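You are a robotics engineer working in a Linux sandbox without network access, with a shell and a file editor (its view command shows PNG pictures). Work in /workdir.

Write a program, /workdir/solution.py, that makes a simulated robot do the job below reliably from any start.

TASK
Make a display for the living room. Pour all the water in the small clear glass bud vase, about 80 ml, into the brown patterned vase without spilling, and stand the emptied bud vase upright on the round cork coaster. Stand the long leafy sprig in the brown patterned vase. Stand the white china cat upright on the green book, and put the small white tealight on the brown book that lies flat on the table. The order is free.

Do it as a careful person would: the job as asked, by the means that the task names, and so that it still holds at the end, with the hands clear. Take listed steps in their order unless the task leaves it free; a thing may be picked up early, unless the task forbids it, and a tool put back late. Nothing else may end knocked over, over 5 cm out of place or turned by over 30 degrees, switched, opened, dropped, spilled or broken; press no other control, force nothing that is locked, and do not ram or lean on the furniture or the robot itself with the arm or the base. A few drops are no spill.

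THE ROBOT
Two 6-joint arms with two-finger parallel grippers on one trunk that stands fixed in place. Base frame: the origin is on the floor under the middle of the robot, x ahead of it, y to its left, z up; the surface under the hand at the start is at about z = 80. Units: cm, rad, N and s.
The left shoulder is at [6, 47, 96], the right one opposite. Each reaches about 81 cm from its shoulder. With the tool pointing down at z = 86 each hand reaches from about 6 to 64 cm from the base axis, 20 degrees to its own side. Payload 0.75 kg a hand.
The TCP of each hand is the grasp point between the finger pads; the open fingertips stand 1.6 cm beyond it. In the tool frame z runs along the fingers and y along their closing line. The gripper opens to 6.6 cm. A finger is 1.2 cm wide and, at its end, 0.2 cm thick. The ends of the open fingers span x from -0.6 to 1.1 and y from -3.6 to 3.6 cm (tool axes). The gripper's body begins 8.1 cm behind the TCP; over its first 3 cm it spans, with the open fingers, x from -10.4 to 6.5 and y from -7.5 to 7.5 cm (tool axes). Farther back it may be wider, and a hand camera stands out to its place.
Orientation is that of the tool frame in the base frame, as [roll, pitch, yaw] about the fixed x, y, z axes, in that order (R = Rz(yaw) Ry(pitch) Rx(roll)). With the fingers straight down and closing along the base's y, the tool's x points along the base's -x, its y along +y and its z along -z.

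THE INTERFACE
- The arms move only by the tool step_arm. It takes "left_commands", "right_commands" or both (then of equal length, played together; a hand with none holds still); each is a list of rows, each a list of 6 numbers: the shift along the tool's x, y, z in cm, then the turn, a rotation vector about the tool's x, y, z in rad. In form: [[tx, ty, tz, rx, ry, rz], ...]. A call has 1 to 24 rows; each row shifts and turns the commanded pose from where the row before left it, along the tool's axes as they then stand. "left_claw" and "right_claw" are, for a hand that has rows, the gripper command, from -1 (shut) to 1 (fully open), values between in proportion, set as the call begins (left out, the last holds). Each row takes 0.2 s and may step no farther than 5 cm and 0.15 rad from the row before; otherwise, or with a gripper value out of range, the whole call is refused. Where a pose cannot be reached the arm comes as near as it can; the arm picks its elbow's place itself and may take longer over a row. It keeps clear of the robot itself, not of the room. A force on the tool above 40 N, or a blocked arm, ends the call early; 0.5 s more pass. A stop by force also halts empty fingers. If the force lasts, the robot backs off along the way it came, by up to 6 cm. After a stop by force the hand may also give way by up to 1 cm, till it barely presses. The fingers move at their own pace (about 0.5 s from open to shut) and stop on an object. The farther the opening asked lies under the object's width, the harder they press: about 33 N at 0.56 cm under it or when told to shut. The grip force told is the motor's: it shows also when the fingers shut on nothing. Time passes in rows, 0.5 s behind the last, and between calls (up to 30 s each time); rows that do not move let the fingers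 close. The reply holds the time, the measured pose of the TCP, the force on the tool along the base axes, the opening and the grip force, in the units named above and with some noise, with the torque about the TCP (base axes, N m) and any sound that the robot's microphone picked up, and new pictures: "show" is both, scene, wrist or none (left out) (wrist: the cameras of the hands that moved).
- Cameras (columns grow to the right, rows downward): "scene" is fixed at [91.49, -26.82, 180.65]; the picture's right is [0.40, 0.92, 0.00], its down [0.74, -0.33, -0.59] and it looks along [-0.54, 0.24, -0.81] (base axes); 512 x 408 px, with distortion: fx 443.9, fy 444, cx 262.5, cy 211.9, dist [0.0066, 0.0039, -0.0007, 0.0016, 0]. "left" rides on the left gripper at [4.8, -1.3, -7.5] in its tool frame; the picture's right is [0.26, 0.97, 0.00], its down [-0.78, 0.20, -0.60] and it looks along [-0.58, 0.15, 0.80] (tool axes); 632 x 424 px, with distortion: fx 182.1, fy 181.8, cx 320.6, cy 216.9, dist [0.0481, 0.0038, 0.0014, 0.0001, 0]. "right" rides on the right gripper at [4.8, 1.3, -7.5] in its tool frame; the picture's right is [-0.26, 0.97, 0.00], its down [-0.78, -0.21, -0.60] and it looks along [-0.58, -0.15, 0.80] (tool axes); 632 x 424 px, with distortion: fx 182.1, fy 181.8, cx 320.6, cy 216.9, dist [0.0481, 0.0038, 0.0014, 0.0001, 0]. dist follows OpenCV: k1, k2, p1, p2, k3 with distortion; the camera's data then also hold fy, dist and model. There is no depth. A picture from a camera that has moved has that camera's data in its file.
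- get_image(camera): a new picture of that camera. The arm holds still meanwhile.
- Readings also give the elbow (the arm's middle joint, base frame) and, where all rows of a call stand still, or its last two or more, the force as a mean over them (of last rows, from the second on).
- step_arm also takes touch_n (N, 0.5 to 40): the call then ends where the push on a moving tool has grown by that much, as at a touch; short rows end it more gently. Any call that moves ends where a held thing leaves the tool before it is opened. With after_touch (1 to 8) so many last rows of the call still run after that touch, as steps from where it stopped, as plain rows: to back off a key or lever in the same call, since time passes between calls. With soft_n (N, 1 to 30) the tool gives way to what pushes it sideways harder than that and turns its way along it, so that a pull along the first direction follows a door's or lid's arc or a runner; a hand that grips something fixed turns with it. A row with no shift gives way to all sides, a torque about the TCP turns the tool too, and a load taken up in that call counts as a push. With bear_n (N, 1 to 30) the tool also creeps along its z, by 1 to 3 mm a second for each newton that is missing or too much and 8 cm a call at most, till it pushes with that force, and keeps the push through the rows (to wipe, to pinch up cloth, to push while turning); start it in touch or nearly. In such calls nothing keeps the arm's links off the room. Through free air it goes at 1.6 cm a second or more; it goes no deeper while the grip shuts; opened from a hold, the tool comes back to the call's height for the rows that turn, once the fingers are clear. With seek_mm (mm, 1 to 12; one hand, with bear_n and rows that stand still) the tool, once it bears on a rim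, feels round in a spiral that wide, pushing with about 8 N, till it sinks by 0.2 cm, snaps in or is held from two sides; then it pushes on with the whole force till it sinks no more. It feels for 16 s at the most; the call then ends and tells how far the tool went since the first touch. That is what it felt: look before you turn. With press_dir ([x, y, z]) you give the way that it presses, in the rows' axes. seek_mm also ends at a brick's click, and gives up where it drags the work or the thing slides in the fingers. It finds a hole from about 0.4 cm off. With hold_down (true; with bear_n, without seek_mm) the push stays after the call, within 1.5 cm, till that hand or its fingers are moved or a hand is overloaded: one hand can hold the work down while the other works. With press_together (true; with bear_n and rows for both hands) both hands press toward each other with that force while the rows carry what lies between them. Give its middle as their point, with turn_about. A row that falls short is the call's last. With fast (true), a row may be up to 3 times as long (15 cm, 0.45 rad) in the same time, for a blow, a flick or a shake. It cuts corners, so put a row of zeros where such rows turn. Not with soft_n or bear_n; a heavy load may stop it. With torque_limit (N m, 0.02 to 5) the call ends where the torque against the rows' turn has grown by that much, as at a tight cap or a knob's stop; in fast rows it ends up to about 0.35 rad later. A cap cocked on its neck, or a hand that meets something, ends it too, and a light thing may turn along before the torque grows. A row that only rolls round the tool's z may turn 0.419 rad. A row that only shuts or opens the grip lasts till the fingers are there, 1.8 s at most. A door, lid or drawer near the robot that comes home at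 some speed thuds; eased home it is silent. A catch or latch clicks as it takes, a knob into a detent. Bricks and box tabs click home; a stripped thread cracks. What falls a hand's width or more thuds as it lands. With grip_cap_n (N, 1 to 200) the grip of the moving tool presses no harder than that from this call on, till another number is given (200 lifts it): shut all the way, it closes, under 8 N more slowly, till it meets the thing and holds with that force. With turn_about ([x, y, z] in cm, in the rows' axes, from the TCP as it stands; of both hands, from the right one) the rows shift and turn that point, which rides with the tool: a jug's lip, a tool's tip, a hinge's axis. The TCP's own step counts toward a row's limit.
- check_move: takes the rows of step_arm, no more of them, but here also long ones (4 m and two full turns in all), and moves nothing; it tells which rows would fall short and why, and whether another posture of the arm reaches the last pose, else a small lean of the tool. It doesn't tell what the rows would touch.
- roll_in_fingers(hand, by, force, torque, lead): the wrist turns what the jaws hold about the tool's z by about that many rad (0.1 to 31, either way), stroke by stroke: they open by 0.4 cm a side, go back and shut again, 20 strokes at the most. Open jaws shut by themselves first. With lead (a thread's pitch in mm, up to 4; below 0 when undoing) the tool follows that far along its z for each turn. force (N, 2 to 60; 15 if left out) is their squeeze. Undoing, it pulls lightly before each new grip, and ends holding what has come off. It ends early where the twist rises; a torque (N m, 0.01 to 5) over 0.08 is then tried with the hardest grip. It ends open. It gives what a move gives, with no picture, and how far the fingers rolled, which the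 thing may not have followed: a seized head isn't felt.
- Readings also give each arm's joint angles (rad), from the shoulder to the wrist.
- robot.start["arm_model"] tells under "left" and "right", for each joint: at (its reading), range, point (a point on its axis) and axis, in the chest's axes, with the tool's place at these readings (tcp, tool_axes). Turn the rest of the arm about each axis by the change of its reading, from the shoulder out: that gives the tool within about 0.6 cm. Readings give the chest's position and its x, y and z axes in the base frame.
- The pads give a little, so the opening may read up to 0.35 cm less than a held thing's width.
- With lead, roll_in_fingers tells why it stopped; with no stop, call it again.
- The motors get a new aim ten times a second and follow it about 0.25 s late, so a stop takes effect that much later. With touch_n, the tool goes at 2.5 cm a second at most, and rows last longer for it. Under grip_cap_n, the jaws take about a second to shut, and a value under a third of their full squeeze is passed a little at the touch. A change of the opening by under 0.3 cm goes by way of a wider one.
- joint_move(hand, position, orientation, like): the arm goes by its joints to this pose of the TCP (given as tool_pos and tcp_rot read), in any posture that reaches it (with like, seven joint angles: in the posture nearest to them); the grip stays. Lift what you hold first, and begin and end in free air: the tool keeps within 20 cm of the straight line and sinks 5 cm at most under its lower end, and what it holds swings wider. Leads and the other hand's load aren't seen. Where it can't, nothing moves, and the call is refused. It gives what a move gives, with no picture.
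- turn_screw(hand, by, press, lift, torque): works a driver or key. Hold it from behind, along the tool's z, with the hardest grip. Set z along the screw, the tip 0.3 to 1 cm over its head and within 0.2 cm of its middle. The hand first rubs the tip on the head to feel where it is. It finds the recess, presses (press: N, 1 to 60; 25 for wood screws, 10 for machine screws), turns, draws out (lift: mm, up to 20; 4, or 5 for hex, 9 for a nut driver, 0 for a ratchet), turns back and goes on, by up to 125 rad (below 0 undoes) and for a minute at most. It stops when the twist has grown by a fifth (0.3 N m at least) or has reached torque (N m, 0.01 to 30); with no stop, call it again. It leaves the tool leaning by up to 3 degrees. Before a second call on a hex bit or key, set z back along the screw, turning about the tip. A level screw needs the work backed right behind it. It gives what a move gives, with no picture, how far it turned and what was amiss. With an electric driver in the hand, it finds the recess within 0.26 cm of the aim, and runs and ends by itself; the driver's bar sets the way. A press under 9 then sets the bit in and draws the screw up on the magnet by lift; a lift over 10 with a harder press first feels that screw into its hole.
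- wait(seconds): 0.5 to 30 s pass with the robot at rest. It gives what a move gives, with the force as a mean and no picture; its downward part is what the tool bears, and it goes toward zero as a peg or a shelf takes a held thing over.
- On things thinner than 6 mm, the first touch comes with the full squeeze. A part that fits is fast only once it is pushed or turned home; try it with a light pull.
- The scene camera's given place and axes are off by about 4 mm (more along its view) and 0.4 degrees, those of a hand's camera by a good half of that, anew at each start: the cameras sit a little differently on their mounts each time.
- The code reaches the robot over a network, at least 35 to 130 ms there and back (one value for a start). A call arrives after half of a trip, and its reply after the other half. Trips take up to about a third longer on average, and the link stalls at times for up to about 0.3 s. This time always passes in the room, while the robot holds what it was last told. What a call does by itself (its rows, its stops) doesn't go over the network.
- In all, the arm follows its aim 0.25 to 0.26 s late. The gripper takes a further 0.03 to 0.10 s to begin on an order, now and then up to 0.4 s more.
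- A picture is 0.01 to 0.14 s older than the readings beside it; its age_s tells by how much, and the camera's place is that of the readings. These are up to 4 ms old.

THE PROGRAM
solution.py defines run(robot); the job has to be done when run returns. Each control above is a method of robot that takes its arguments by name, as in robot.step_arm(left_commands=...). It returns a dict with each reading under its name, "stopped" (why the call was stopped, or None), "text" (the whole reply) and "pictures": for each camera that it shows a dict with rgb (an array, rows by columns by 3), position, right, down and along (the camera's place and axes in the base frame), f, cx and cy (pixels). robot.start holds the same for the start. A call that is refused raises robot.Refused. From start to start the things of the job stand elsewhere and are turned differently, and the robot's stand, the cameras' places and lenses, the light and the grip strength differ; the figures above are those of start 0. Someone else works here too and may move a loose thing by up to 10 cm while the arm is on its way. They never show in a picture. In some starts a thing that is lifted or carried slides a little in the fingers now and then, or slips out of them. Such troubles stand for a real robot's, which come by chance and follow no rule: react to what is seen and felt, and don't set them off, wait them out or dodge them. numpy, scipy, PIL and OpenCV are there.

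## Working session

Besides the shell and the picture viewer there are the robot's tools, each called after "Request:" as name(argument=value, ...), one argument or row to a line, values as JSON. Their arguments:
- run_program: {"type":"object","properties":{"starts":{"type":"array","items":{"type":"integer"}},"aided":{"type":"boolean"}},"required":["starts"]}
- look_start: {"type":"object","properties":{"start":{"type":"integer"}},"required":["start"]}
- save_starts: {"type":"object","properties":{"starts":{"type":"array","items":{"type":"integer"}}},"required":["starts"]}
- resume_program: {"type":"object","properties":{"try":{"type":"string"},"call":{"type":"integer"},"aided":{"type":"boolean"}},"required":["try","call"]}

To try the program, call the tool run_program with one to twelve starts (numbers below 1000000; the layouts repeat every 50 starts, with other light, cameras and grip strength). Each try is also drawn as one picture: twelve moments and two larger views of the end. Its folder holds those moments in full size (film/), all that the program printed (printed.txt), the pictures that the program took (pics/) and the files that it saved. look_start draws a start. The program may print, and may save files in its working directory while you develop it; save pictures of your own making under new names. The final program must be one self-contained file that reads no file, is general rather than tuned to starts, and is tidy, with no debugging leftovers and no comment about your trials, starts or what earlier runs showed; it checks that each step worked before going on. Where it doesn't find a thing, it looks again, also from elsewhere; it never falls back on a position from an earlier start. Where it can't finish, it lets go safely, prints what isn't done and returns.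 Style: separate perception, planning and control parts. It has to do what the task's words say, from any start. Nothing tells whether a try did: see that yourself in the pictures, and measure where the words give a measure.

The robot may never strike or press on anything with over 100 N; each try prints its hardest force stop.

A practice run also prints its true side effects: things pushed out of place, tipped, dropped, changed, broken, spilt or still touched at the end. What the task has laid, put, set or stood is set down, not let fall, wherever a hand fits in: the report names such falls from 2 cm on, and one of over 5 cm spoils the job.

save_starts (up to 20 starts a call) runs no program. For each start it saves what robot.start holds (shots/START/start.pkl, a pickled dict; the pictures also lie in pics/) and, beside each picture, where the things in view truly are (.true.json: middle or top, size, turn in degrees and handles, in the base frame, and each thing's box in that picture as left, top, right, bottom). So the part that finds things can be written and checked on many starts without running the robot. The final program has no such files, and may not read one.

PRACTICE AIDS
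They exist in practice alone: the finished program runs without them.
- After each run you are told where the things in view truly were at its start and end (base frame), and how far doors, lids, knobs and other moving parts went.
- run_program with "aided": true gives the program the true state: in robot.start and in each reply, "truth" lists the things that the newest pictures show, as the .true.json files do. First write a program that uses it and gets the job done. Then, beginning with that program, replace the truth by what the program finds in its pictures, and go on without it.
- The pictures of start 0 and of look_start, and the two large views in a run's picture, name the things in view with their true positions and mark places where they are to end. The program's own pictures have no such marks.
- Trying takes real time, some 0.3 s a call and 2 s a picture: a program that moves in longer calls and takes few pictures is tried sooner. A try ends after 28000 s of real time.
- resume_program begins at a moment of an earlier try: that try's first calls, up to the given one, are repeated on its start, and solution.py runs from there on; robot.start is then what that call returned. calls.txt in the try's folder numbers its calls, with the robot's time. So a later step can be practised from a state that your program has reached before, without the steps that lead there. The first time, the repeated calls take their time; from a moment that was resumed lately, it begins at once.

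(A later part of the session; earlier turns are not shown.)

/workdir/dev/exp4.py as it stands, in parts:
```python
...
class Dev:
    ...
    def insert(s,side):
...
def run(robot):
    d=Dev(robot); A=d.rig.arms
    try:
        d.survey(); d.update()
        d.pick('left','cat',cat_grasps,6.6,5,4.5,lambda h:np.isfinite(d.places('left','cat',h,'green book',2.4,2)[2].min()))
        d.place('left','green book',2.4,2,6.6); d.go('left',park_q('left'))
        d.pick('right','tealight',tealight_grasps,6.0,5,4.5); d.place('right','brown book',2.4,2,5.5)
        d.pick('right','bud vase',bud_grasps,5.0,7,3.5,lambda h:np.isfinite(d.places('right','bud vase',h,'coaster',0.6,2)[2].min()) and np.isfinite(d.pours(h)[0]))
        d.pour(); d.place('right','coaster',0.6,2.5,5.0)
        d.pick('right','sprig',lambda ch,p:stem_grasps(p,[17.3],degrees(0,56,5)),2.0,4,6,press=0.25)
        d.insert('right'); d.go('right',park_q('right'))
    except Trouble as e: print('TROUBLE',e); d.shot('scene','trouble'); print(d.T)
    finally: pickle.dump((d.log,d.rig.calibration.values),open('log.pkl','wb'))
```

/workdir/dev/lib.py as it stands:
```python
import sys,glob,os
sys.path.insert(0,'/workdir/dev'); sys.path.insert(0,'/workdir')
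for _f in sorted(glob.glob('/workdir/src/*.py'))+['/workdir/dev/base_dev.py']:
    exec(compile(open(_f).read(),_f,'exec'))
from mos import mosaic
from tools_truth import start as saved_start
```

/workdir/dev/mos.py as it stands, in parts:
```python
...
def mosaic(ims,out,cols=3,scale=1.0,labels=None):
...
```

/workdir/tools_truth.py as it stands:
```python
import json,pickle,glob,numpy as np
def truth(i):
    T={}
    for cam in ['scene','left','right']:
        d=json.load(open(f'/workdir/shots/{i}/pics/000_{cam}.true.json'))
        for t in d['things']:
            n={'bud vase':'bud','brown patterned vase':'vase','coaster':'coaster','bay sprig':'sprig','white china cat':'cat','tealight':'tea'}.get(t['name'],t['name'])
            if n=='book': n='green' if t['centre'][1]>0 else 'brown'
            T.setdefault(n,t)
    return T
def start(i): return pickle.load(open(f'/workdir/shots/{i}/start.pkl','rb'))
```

```bash
cd /workdir && sed -i "s/; d.shot('scene','trouble'); print(d.T)/; d.shot('scene','trouble')/" dev/exp4.py; cut -c1-330 runs/007_start9/printed.txt | grep -v "^{"; echo; cut -c1-330 runs/007_start3/printed.txt | grep -v "^{"
```

```text
calib True [ 0.16 -0.16 -0.26 -0.01 -0.01 -0.    0.01  0.   -0.   -0.04 -0.01 -0.03  0.02  0.21 -0.02 -0.   -0.   -0.19 -0.14  0.37  0.   -0.   -0.   -0.01 -0.   -0.01  0.04 -0.01  0.01 -0.03 -0.2   0.    0.
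  0.01  0.14  0.15 -0.06  0.   -0.01 -0.  ]
cat grasp 82 0.027618139503204363 [32.96 13.81 88.45] z [ 0. -0. -1.] y [0.98 0.17 0.  ] q [-0.87  0.28  1.62 -0.04  1.25  0.5 ]
  at grasp: t 135.3 open 6.59 grip 0.1 err [-0.   -0.05  0.11] F [0.1, -2.5, 5.5] | cat [33.5, 14.6, 85.1] tilt 0 yaw -125.0 z [80.0, 90.3] in tool [0.75 0.68 3.46]
  shut: t 137.7 open 5.75 grip 32.9 err [-0.   -0.05  0.11] F [2.9, -2.7, 10.9] | cat [33.4, 14.5, 85.2] tilt 0 yaw -125.0 z [80.0, 90.3] in tool [0.67 0.57 3.36]
  lifted: t 140.0 open 5.75 grip 33.3 err [ 0.07 -0.12  0.12] F [0.0, -0.1, -10.2] | cat [33.5, 14.5, 89.7] tilt 0 yaw -124.0 z [84.6, 94.9] in tool [0.73 0.61 3.37]
  above: t 142.8 open 5.75 grip 33.1 err [ 0.04 -0.23  0.21] F [11.2, -8.8, -1.7] | cat [33.4, 30.2, 89.8] tilt 0 yaw -80.0 z [84.6, 95.0] in tool [1.   0.79 3.37]
  MOVED cat [33.5 14.6 80. ] [33.4 30.2 84.6]
  down: t 146.0 open 5.75 grip 33.0 err [ 0.06 -0.01  0.16] F [1.9, -1.6, 7.9] | cat [33.4, 30.4, 87.6] tilt 0 yaw -80.0 z [82.4, 92.7] in tool [1.   0.77 3.31]
  open: t 149.0 open 6.37 grip 0.1 err [ 0.09 -0.03  0.08] F [0.8, -0.6, 5.7] | cat [33.4, 30.3, 87.5] tilt 0 yaw -80.0 z [82.4, 92.7] in tool [0.99 0.69 3.33]
  MOVED cat [33.4 30.2 84.6] [33.4 30.3 82.4]
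  left: t 151.3 open 6.37 grip 0.0 err [ 0.15 -0.03  0.24] F [2.1, -0.2, -8.5] | cat [33.4, 30.3, 87.5] tilt 0 yaw -80.0 z [82.4, 92.7] in tool [1.1  0.66 9.69]
tealight grasp 238 0.00924161532638657 [29.29 -7.68 81.85] z [ 0.  0. -1.] y [-0.86  0.51  0.  ] q [1.02 0.46 1.57 0.04 1.12 0.03]
  at grasp: t 162.5 open 5.97 grip 0.0 err [ 0.04 -0.02 -0.18] F [0.9, 3.7, 6.6] | tealight [29.1, -8.0, 80.8] tilt 0 yaw 168.0 z [80.0, 81.7] in tool [0.37 0.04 0.87]
  shut: t 165.1 open 3.67 grip 32.6 err [ 0.09 -0.1  -0.23] F [-1.4, -5.0, 4.1] | tealight [29.0, -7.9, 80.9] tilt 0 yaw 168.0 z [80.0, 81.7] in tool [0.3  0.27 0.72]
  lifted: t 167.5 open 3.67 grip 33.3 err [ 0.07 -0.08 -0.06] F [0.0, 0.2, -9.2] | tealight [29.0, -7.9, 85.6] tilt 1 yaw 168.0 z [84.7, 86.5] in tool [0.3  0.23 0.69]
  above: t 172.7 open 3.67 grip 33.1 err [-0.09 -0.14 -0.14] F [3.2, 1.5, 5.7] | tealight [33.3, -42.1, 85.1] tilt 0 yaw 121.0 z [84.2, 86.0] in tool [0.48 0.   0.78]
  MOVED tealight [29.1 -8.  80. ] [ 33.3 -42.1  84.2]
  down: t 176.6 open 3.67 grip 33.1 err [ 0.07 -0.1   0.23] F [1.9, -3.0, 23.1] | tealight [33.4, -41.9, 83.3] tilt 0 yaw 121.0 z [82.4, 84.1] in tool [0.51 0.17 0.75]
  open: t 179.9 open 5.46 grip 0.0 err [ 0.23 -0.06  0.27] F [-3.7, -3.1, 16.3] | tealight [33.5, -41.8, 83.2] tilt 0 yaw 121.0 z [82.4, 84.1] in tool [0.56 0.24 0.88]
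  MOVED tealight [ 33.3 -42.1  84.2] [ 33.5 -41.8  82.4]
  left: t 182.2 open 5.53 grip 0.1 err [ 0.03 -0.03 -0.08] F [-1.0, 0.3, -10.9] | tealight [33.5, -41.8, 83.2] tilt 0 yaw 121.0 z [82.4, 84.1] in tool [0.35 0.18 6.74]
bud vase grasp 56 0.215369434042573 [ 49.69 -30.27  90.56] z [ 0.9   0.34 -0.26] y [-0.35  0.94  0.  ] q [ 0.35  0.1   2.64  0.03 -0.9   0.04]
  at grasp: t 193.5 open 5.02 grip 0.1 err [ 0.06 -0.29 -0.04] F [-12.4, -4.0, 4.3] | bud vase [49.6, -30.3, 87.5] tilt 0 yaw 173.0 z [80.0, 95.0] in tool [2.93 0.29 0.74]
  shut: t 195.7 open 1.64 grip 33.3 err [ 0.03 -0.16 -0.15] F [-10.5, -3.3, 4.0] | bud vase [49.6, -30.3, 87.5] tilt 0 yaw 173.0 z [80.0, 95.1] in tool [2.82 0.17 0.7 ]
  lifted: t 197.9 open 1.64 grip 33.6 err [ 0.03 -0.16 -0.12] F [0.4, -0.3, -15.3] | bud vase [49.6, -30.4, 91.0] tilt 1 yaw 173.0 z [83.5, 98.6] in tool [2.86 0.06 0.68]
pour 1.0389440467937598 (-1, np.float64(-1.0471975511965976), np.float64(0.6729400634765623), np.float64(1.8554761886596678))
  pour0: t 207.6 open 1.64 grip 32.9 err [-0.06 -0.24 -0.2 ] F [-7.5, -15.4, -0.2] | bud vase [44.5, -15.9, 92.8] tilt 1 yaw 139.0 z [85.2, 100.4] in tool [ 2.83 -0.03  0.66]
  MOVED bud vase [ 49.6 -30.3  80. ] [ 44.5 -15.9  85.2]
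  pour 60: t 213.6 open 1.64 grip 33.1 err [-0.03 -0.27 -0.16] F [-8.4, -20.4, -0.6] | bud vase [45.3, -12.9, 98.2] tilt 59 yaw 151.0 z [90.3, 106.0] in tool [2.81 0.07 0.68]
     lip [-0.65 -2.93 21.94] 
  pour 74: t 216.8 open 1.64 grip 33.5 err [ 0.06 -0.16 -0.06] F [-10.2, -20.8, -1.0] | bud vase [45.6, -12.2, 99.2] tilt 73 yaw 157.0 z [92.5, 105.8] in tool [2.88 0.03 0.75]
     lip [-0.22 -1.44 21.28] 
  pour 84: t 218.6 open 1.64 grip 33.0 err [ 0.15 -0.19  0.07] F [-5.6, -14.7, -0.6] | bud vase [45.7, -12.1, 100.4] tilt 83 yaw 162.0 z [94.8, 106.0] in tool [2.84 0.08 0.69]
     lip [-0.09 -1.15 21.22] 
  pour 92: t 220.3 open 1.64 grip 33.3 err [ 0.06 -0.15 -0.07] F [-9.6, -22.3, 0.3] | bud vase [45.6, -11.9, 101.2] tilt 91 yaw 166.0 z [96.4, 106.0] in tool [2.91 0.08 0.67]
     lip [-0.11 -0.86 20.94] 
  pour 100: t 222.0 open 1.64 grip 33.0 err [ 0.1  -0.2  -0.02] F [-9.8, -21.7, -0.1] | bud vase [45.8, -11.5, 102.2] tilt 99 yaw 170.0 z [96.5, 108.0] in tool [2.78 0.11 0.69]
     lip [-0.   -0.66 20.97] taken
  pour 110: t 223.8 open 1.63 grip 33.4 err [ 0.03 -0.23 -0.02] F [-10.2, -22.4, -0.2] | bud vase [45.9, -10.9, 103.4] tilt 109 yaw 175.0 z [96.6, 110.2] in tool [2.79 0.1  0.7 ]
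     lip [ 0.02 -0.38 20.89] 
  pour 120: t 225.8 open 1.63 grip 33.1 err [ 0.12 -0.17  0.16] F [-9.0, -18.0, 0.4] | bud vase [46.1, -10.0, 104.6] tilt 119 yaw 180.0 z [96.9, 112.3] in tool [2.79 0.15 0.6 ]
     lip [ 0.18 -0.03 20.94] 
  pour 130: t 227.7 open 1.63 grip 33.0 err [ 0.03 -0.15  0.02] F [-11.2, -23.3, 0.5] | bud vase [46.3, -9.0, 105.4] tilt 129 yaw -176.0 z [97.1, 113.7] in tool [2.79 0.16 0.65]
     lip [ 0.13  0.27 20.66] 
  pour 142: t 229.8 open 1.63 grip 33.1 err [ 0.1  -0.11  0.08] F [-6.0, -12.1, 0.4] | bud vase [46.7, -7.5, 106.4] tilt 141 yaw -172.0 z [97.6, 115.1] in tool [2.79 0.06 0.6 ]
     lip [ 0.26  0.62 20.52] taken
  back: t 241.5 open 1.63 grip 32.6 err [ 0.02 -0.06 -0.05] F [7.2, 16.3, -8.6] | bud vase [44.6, -15.7, 93.0] tilt 1 yaw 139.0 z [85.4, 100.6] in tool [ 2.78 -0.01  0.65]
  above: t 246.5 open 1.63 grip 33.1 err [ 0.06 -0.09 -0.14] F [-4.4, -17.3, 0.9] | bud vase [35.6, -19.3, 90.5] tilt 1 yaw 100.0 z [82.9, 98.0] in tool [ 2.76 -0.24  0.77]
  MOVED bud vase [ 44.5 -15.9  85.2] [ 35.6 -19.3  82.9]
  down: t 250.8 open 1.63 grip 32.4 err [0.06 0.08 0.22] F [0.7, 2.3, 6.4] | bud vase [35.7, -19.1, 88.1] tilt 1 yaw 100.0 z [80.5, 95.7] in tool [ 2.8  -0.16  0.82]
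  open: t 254.5 open 5.04 grip 0.0 err [0.04 0.09 0.03] F [-3.8, -8.2, 4.8] | bud vase [35.8, -19.0, 88.1] tilt 0 yaw 100.0 z [80.6, 95.6] in tool [ 2.63 -0.    0.77]
  MOVED bud vase [ 35.6 -19.3  82.9] [ 35.8 -19.   80.6]
  left: t 256.8 open 5.04 grip 0.0 err [ 0.12 -0.09  0.13] F [-4.7, -18.3, 2.8] | bud vase [35.8, -19.0, 88.1] tilt 0 yaw 100.0 z [80.6, 95.6] in tool [3.95 0.06 6.92]
sprig grasp 244 1.9057743856083373 [60.28 -6.1  81.8 ] z [ 0.06  0.71 -0.7 ] y [-1.    0.   -0.09] q [ 0.45  1.12  0.59  0.79  1.1  -1.35]
   STOP t: 270.7
left_tool_pos: [12.77, 26.29, 111.38]
left_tcp_rot: [3.14, 0.021, 1.886]
left_contact_force: [-0.6, -0.9, -0.6]
left_torque: [0.0, -0.09, 0.05]
left_opening: 6.37
left_grip_force: 0.0
left_joint angles: [1.257, -0.463, 0.0, 1.838, -0.002, 1.747, 0.0]
left_elbow: [3.58, 54.76, 125.56]
right_tool_pos: [60.21, -6.59, 83.19]
right_tcp_rot: [-3.074, 0.81, -1.552]
right_contact_force: [1.5, 0.0, -0.3]
right_torque: [-0.12, 0.12, 0.17]
right_opening: 2.06
right_grip_force: 0.0
right_joint angles: [0.454, 1.141, 0.0, 0.634, 0.806, 1.049, -1.412]
right_elbow: [32.66, -33.83, 103.09]
right join
TROUBLE the right arm was stopped: stopped in row 1 (right hand): the force on the tool passed its limit at 40 N (the readings are from after the stop); the commanded pose is now the measured one

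calib True [-0.48  0.18 -0.59 -0.    0.   -0.   -0.   -0.01  0.    0.02 -0.01  0.    0.01  0.   -0.07 -0.    0.01 -0.35 -0.06  0.1  -0.01  0.    0.   -0.   -0.01  0.    0.02  0.01 -0.03  0.02 -0.02 -0.07  0.
  0.01  0.04  0.11 -0.01  0.   -0.   -0.  ]
cat grasp 192 0.05864393292537495 [32.43  9.38 88.45] z [-0. -0. -1.] y [ 0.69 -0.72  0.  ] q [-0.96  0.4   1.44 -0.01  1.3   1.44]
  at grasp: t 134.5 open 6.59 grip 0.1 err [-0.11 -0.02 -0.03] F [1.8, -2.6, 5.8] | cat [32.0, 9.9, 85.1] tilt 0 yaw -1.0 z [80.0, 90.3] in tool [ 0.15 -0.61  3.32]
  shut: t 136.6 open 5.77 grip 32.2 err [-0.07 -0.08  0.03] F [-5.5, 8.7, 2.2] | cat [31.9, 10.1, 85.1] tilt 0 yaw -1.0 z [80.0, 90.3] in tool [ 0.23 -0.9   3.38]
   STOP t: 139.7
left_tool_pos: [32.26, 8.92, 93.29]
left_tcp_rot: [3.134, 0.014, 0.738]
left_contact_force: [-5.9, 5.6, -2.8]
left_torque: [-0.37, -0.18, 0.01]
left_opening: 0.0
left_grip_force: 25.0
left_joint angles: [0.962, 0.4, 0.0, 1.443, 0.012, 1.29, -1.445]
left_elbow: [15.64, 32.98, 121.1]
right_tool_pos: [12.77, -26.5, 110.81]
right_tcp_rot: [3.141, 0.005, -1.895]
right_contact_force: [-0.1, 1.3, 0.3]
right_torque: [-0.1, 0.04, -0.08]
right_opening: 6.6
right_grip_force: 0.0
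right_joint angles: [1.251, -0.463, 0.0, 1.857, 0.0, 1.742, 0.003]
right_elbow: [3.37, -54.78, 125.5]
left joints allo
TROUBLE the left arm was stopped: stopped in row 8 (left hand): the held thing left the tool; the commanded pose is now the measured one
```

View /workdir/runs/007_start9/film.png

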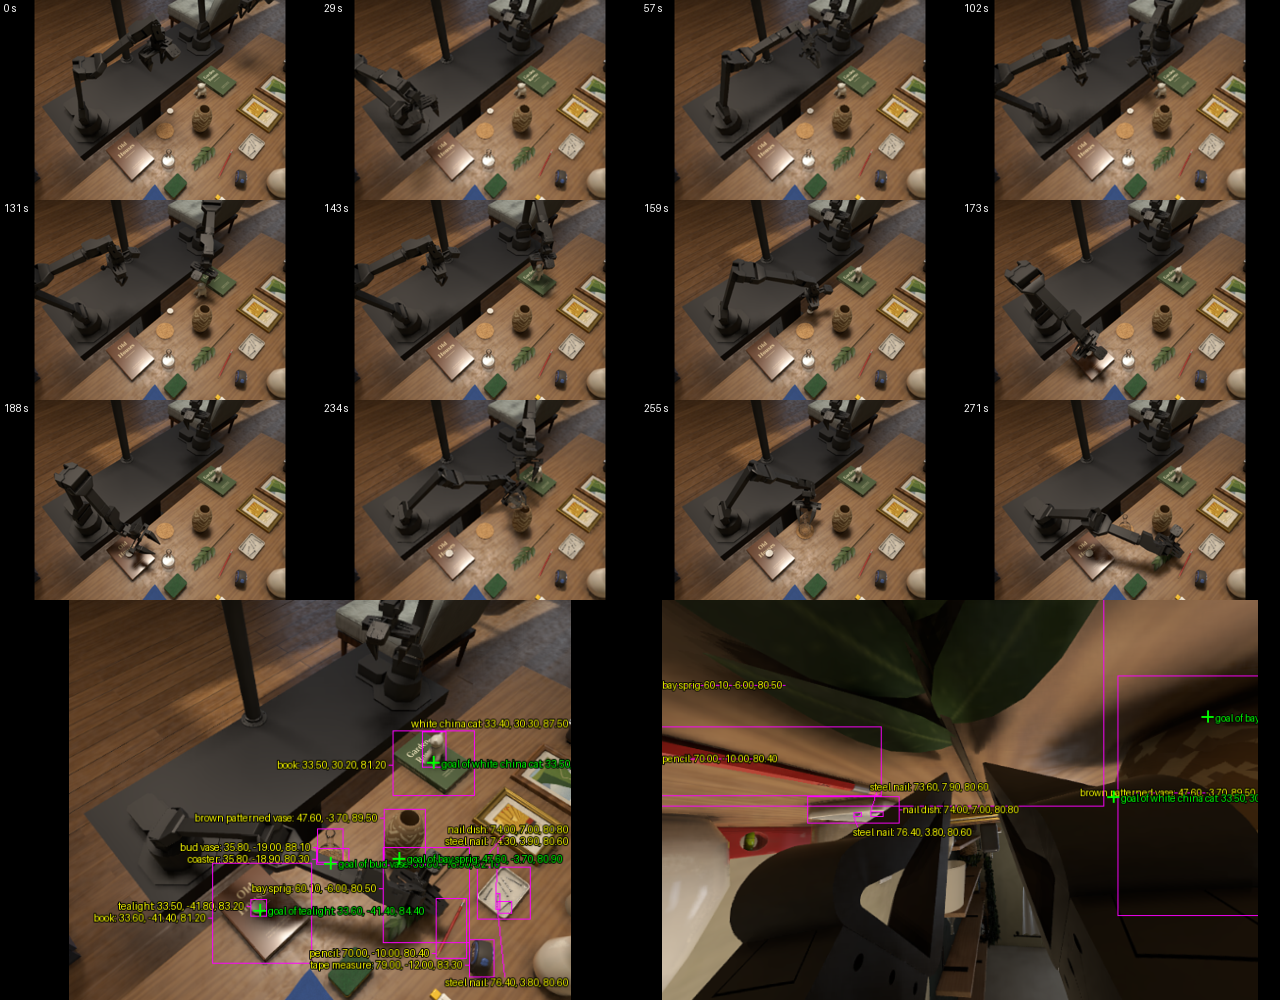

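```bash
cd /workdir && cat dev/mos.py && cat > dev/show.py <<'E'
import sys,pickle
sys.path.insert(0,'/workdir/dev')
from lib import *
run=sys.argv[1]; pats=sys.argv[2].split(','); src=sys.argv[3].split(',') if len(sys.argv)>3 else None
log=pickle.load(open(f'/workdir/runs/{run}/log.pkl','rb'))[0]
ims=[]
for e in log:
    tag,d=e[0],e[1]
    if any(p in tag for p in pats) and (src is None or d['source'] in src):
        im=d['rgb'].copy(); im=(255*(im/255.)**0.75).astype(np.uint8); cv2.putText(im,tag,(5,20),0,0.6,(255,255,0),2); ims.append(im)
print(len(ims))
mosaic(ims[:12],int(sys.argv[4]) if len(sys.argv)>4 else 3)
E
python3 dev/show.py 007_start9 cat left
```

```text
import cv2,sys,numpy as np
def mosaic(ims,out,cols=3,scale=1.0,labels=None):
    ims=[cv2.imread(i) if isinstance(i,str) else i for i in ims]
    if scale!=1: ims=[cv2.resize(i,None,fx=scale,fy=scale,interpolation=cv2.INTER_CUBIC if scale>1 else cv2.INTER_AREA) for i in ims]
    h=max(i.shape[0] for i in ims); w=max(i.shape[1] for i in ims)
    rows=-(-len(ims)//cols); M=np.zeros((rows*h,cols*w,3),np.uint8)
    for k,i in enumerate(ims):
        i=np.ascontiguousarray(i.copy())
        if labels: cv2.putText(i,str(labels[k]),(3,14),0,0.5,(0,255,255),1)
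        M[k//cols*h:k//cols*h+i.shape[0],k%cols*w:k%cols*w+i.shape[1]]=i
    cv2.imwrite(out,M)
if __name__=='__main__':
    fs=sys.argv[4:]
    mosaic(fs,sys.argv[1],int(sys.argv[2]),float(sys.argv[3]),[f.split('/')[-1][:-4] for f in fs])
6Traceback (most recent call last):
  File "/workdir/dev/show.py", line 12, in <module>
    mosaic(ims[:12],int(sys.argv[4]) if len(sys.argv)>4 else 3)
    ~~~~~~^^^^^^^^^^^^^^^^^^^^^^^^^^^^^^^^^^^^^^^^^^^^^^^^^^^^^
  File "/workdir/dev/mos.py", line 11, in mosaic
    cv2.imwrite(out,M)
    ~~~~~~~~~~~^^^^^^^
cv2.error: OpenCV(4.12.0) :-1: error: (-5:Bad argument) in function 'imwrite'
> Overload resolution failed:
>  - Expected 'filename' to be a str or path-like object
>  - Expected 'filename' to be a str or path-like object
```

```bash
cd /workdir && sed -i "s#^mosaic(.*#mosaic([i[...,::-1] for i in ims[:12]],'/workdir/view/a.png',int(sys.argv[4]) if len(sys.argv)>4 else 3)#" dev/show.py && python3 dev/show.py 007_start9 cat left
```

```text
6
```

View /workdir/view/a.png

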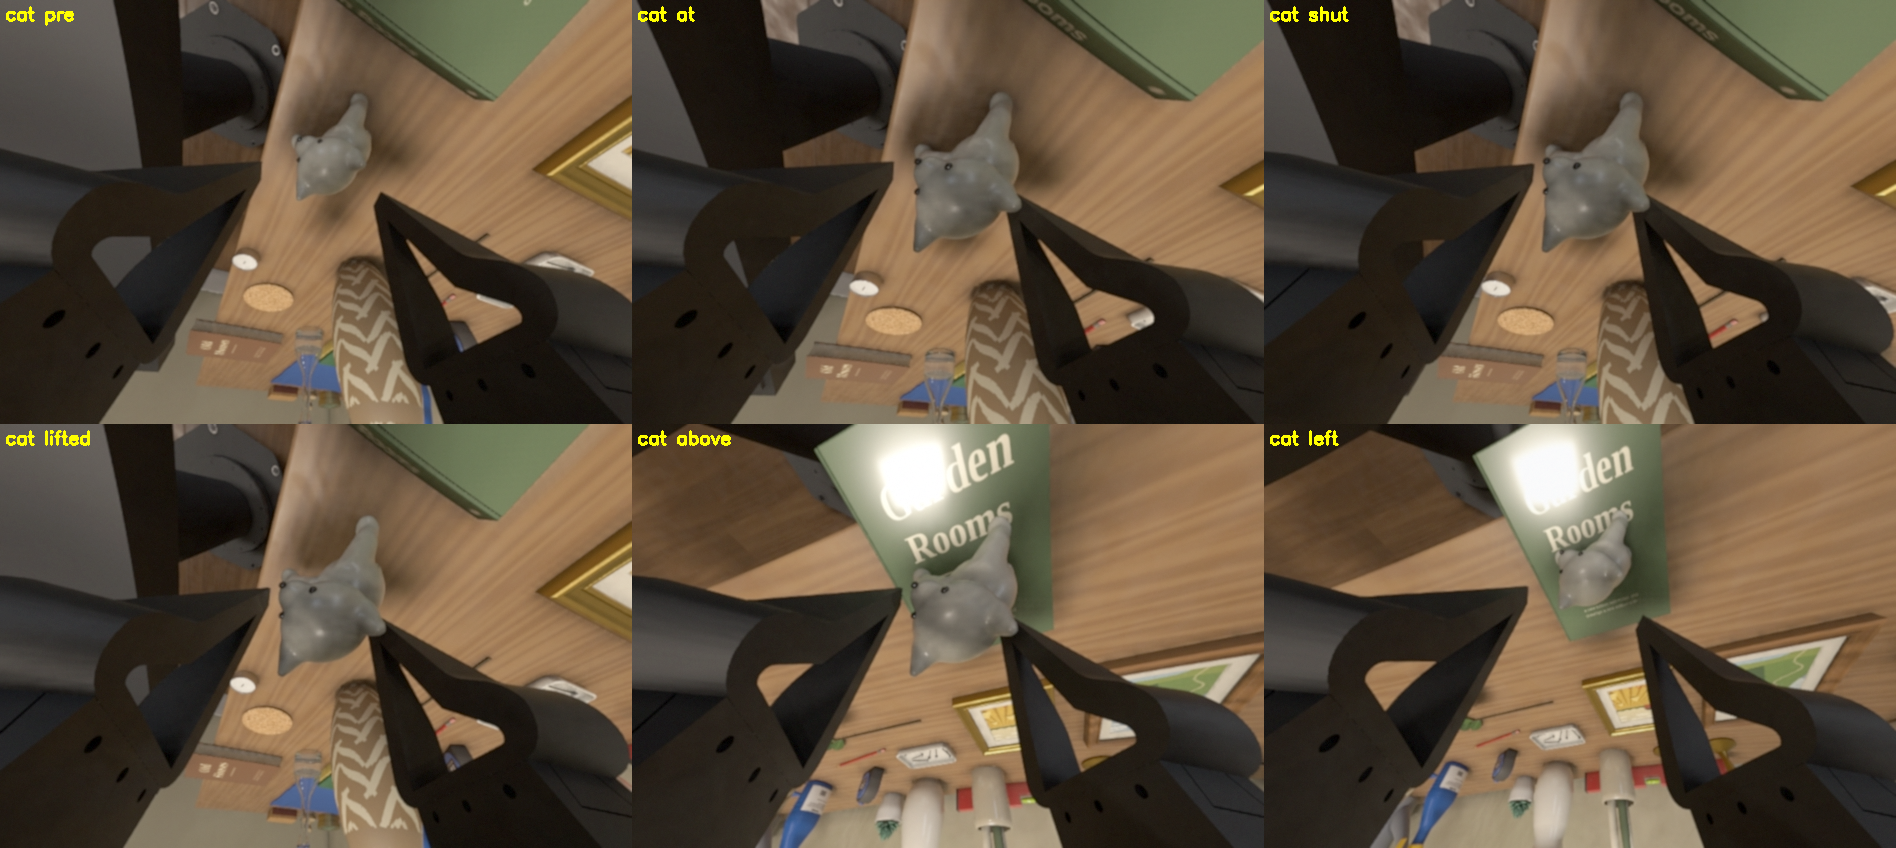

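```bash
cd /workdir && python3 dev/show.py 007_start9 pour left
```

```text
11
```

View /workdir/view/a.png

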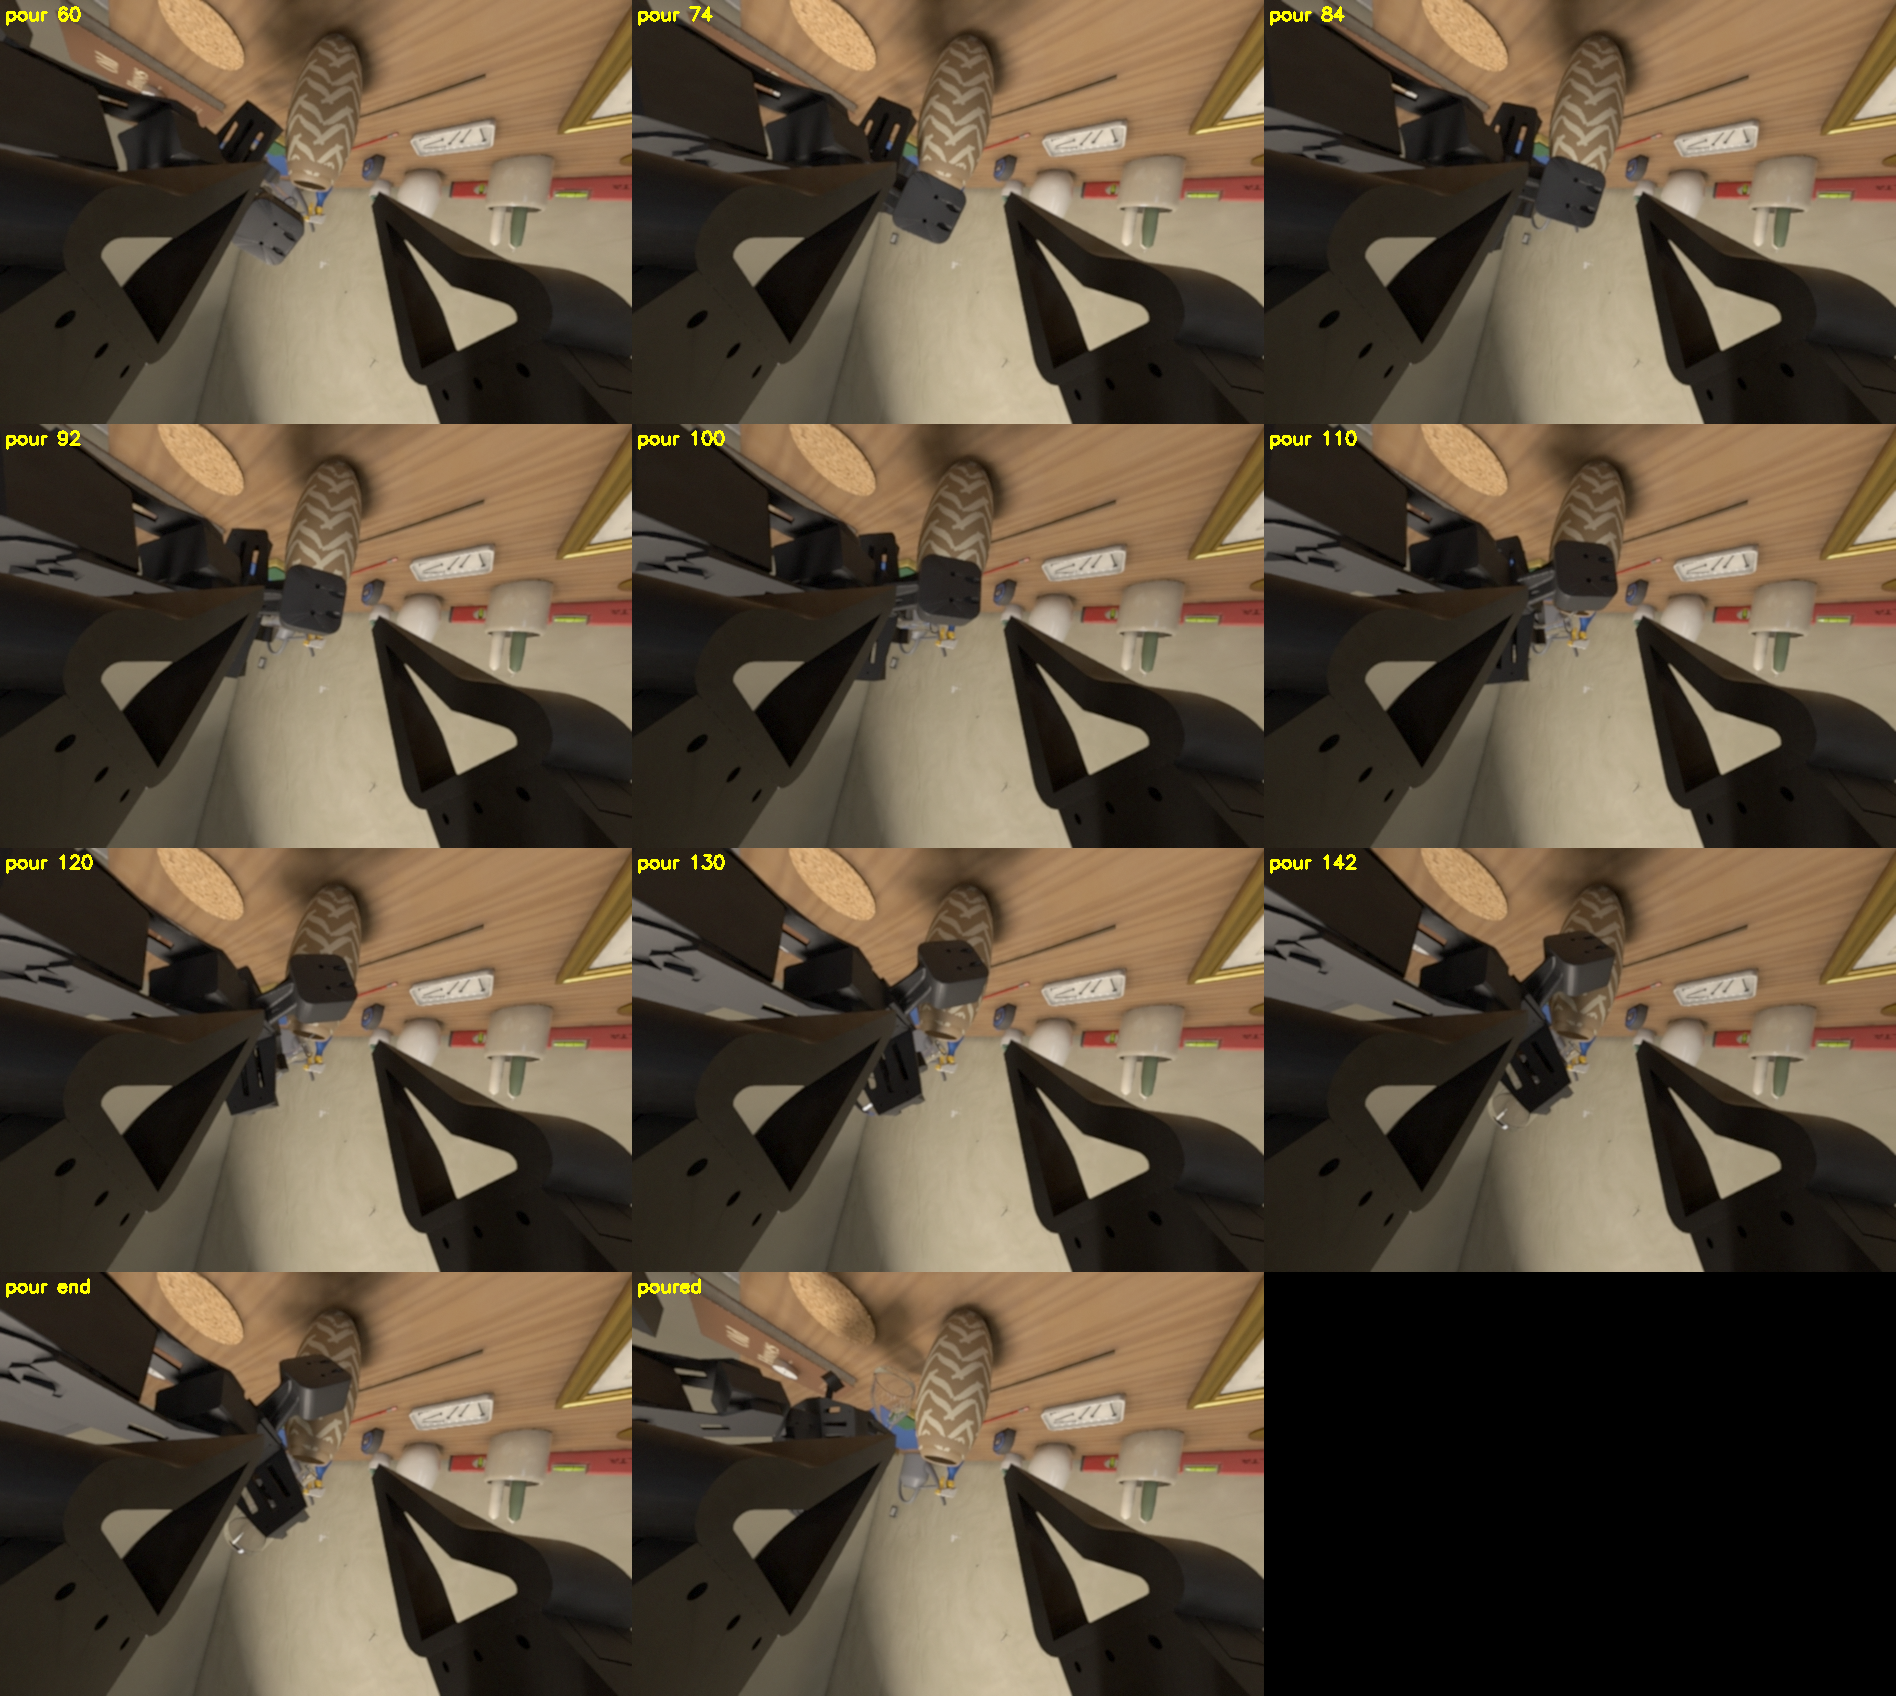

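```bash
cd /workdir && python3 dev/show.py 007_start9 "bud,pour,sprig,tealight at,tealight pre" right; sed -n 150,180p runs/007_start9/calls.txt | cut -c1-250; grep -n "STOP" -A32 runs/007_start9/printed.txt | cut -c1-250 | head -40
```

```text
11
150 241.7 s get_image
151 244.3 s step_arm
152 246.5 s step_arm
153 246.6 s get_image
154 246.7 s get_image
155 248.3 s step_arm
156 249.2 s step_arm
157 250.8 s step_arm
158 250.9 s get_image
159 252.9 s step_arm
160 254.5 s step_arm
161 254.6 s get_image
162 256.8 s step_arm
163 256.9 s get_image
164 256.9 s get_image
165 258.6 s step_arm
166 264.2 s step_arm
167 266.5 s step_arm
168 266.6 s get_image
169 266.6 s get_image
170 268.3 s step_arm
171 269.1 s step_arm
172 270.1 s step_arm
173 270.7 s step_arm
174 270.8 s get_image
56:   STOP t: 270.7
57-left_tool_pos: [12.77, 26.29, 111.38]
58-left_tcp_rot: [3.14, 0.021, 1.886]
59-left_contact_force: [-0.6, -0.9, -0.6]
60-left_torque: [0.0, -0.09, 0.05]
61-left_opening: 6.37
62-left_grip_force: 0.0
63-left_joint angles: [1.257, -0.463, 0.0, 1.838, -0.002, 1.747, 0.0]
64-left_elbow: [3.58, 54.76, 125.56]
65-right_tool_pos: [60.21, -6.59, 83.19]
66-right_tcp_rot: [-3.074, 0.81, -1.552]
67-right_contact_force: [1.5, 0.0, -0.3]
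68-right_torque: [-0.12, 0.12, 0.17]
69-right_opening: 2.06
70-right_grip_force: 0.0
71-right_joint angles: [0.454, 1.141, 0.0, 0.634, 0.806, 1.049, -1.412]
72-right_elbow: [32.66, -33.83, 103.09]
73-right join
74-TROUBLE the right arm was stopped: stopped in row 1 (right hand): the force on the tool passed its limit at 40 N (the readings are from after the stop); the commanded pose is now the measured one
75-{'bud vase': {'name': 'bud vase', 'centre': [35.8, -19.0, 88.1], 'size': [6.9, 6.9, 15.0], 'yaw': 100.0, 'tilt': 0, 'foot_top_z': [80.6, 95.6]}, 'vase': {'name': 'brown patterned vase', 'centre': [47.6, -3.7, 89.5], 'size': [9.9, 9.6, 19.0], 'yaw'
```

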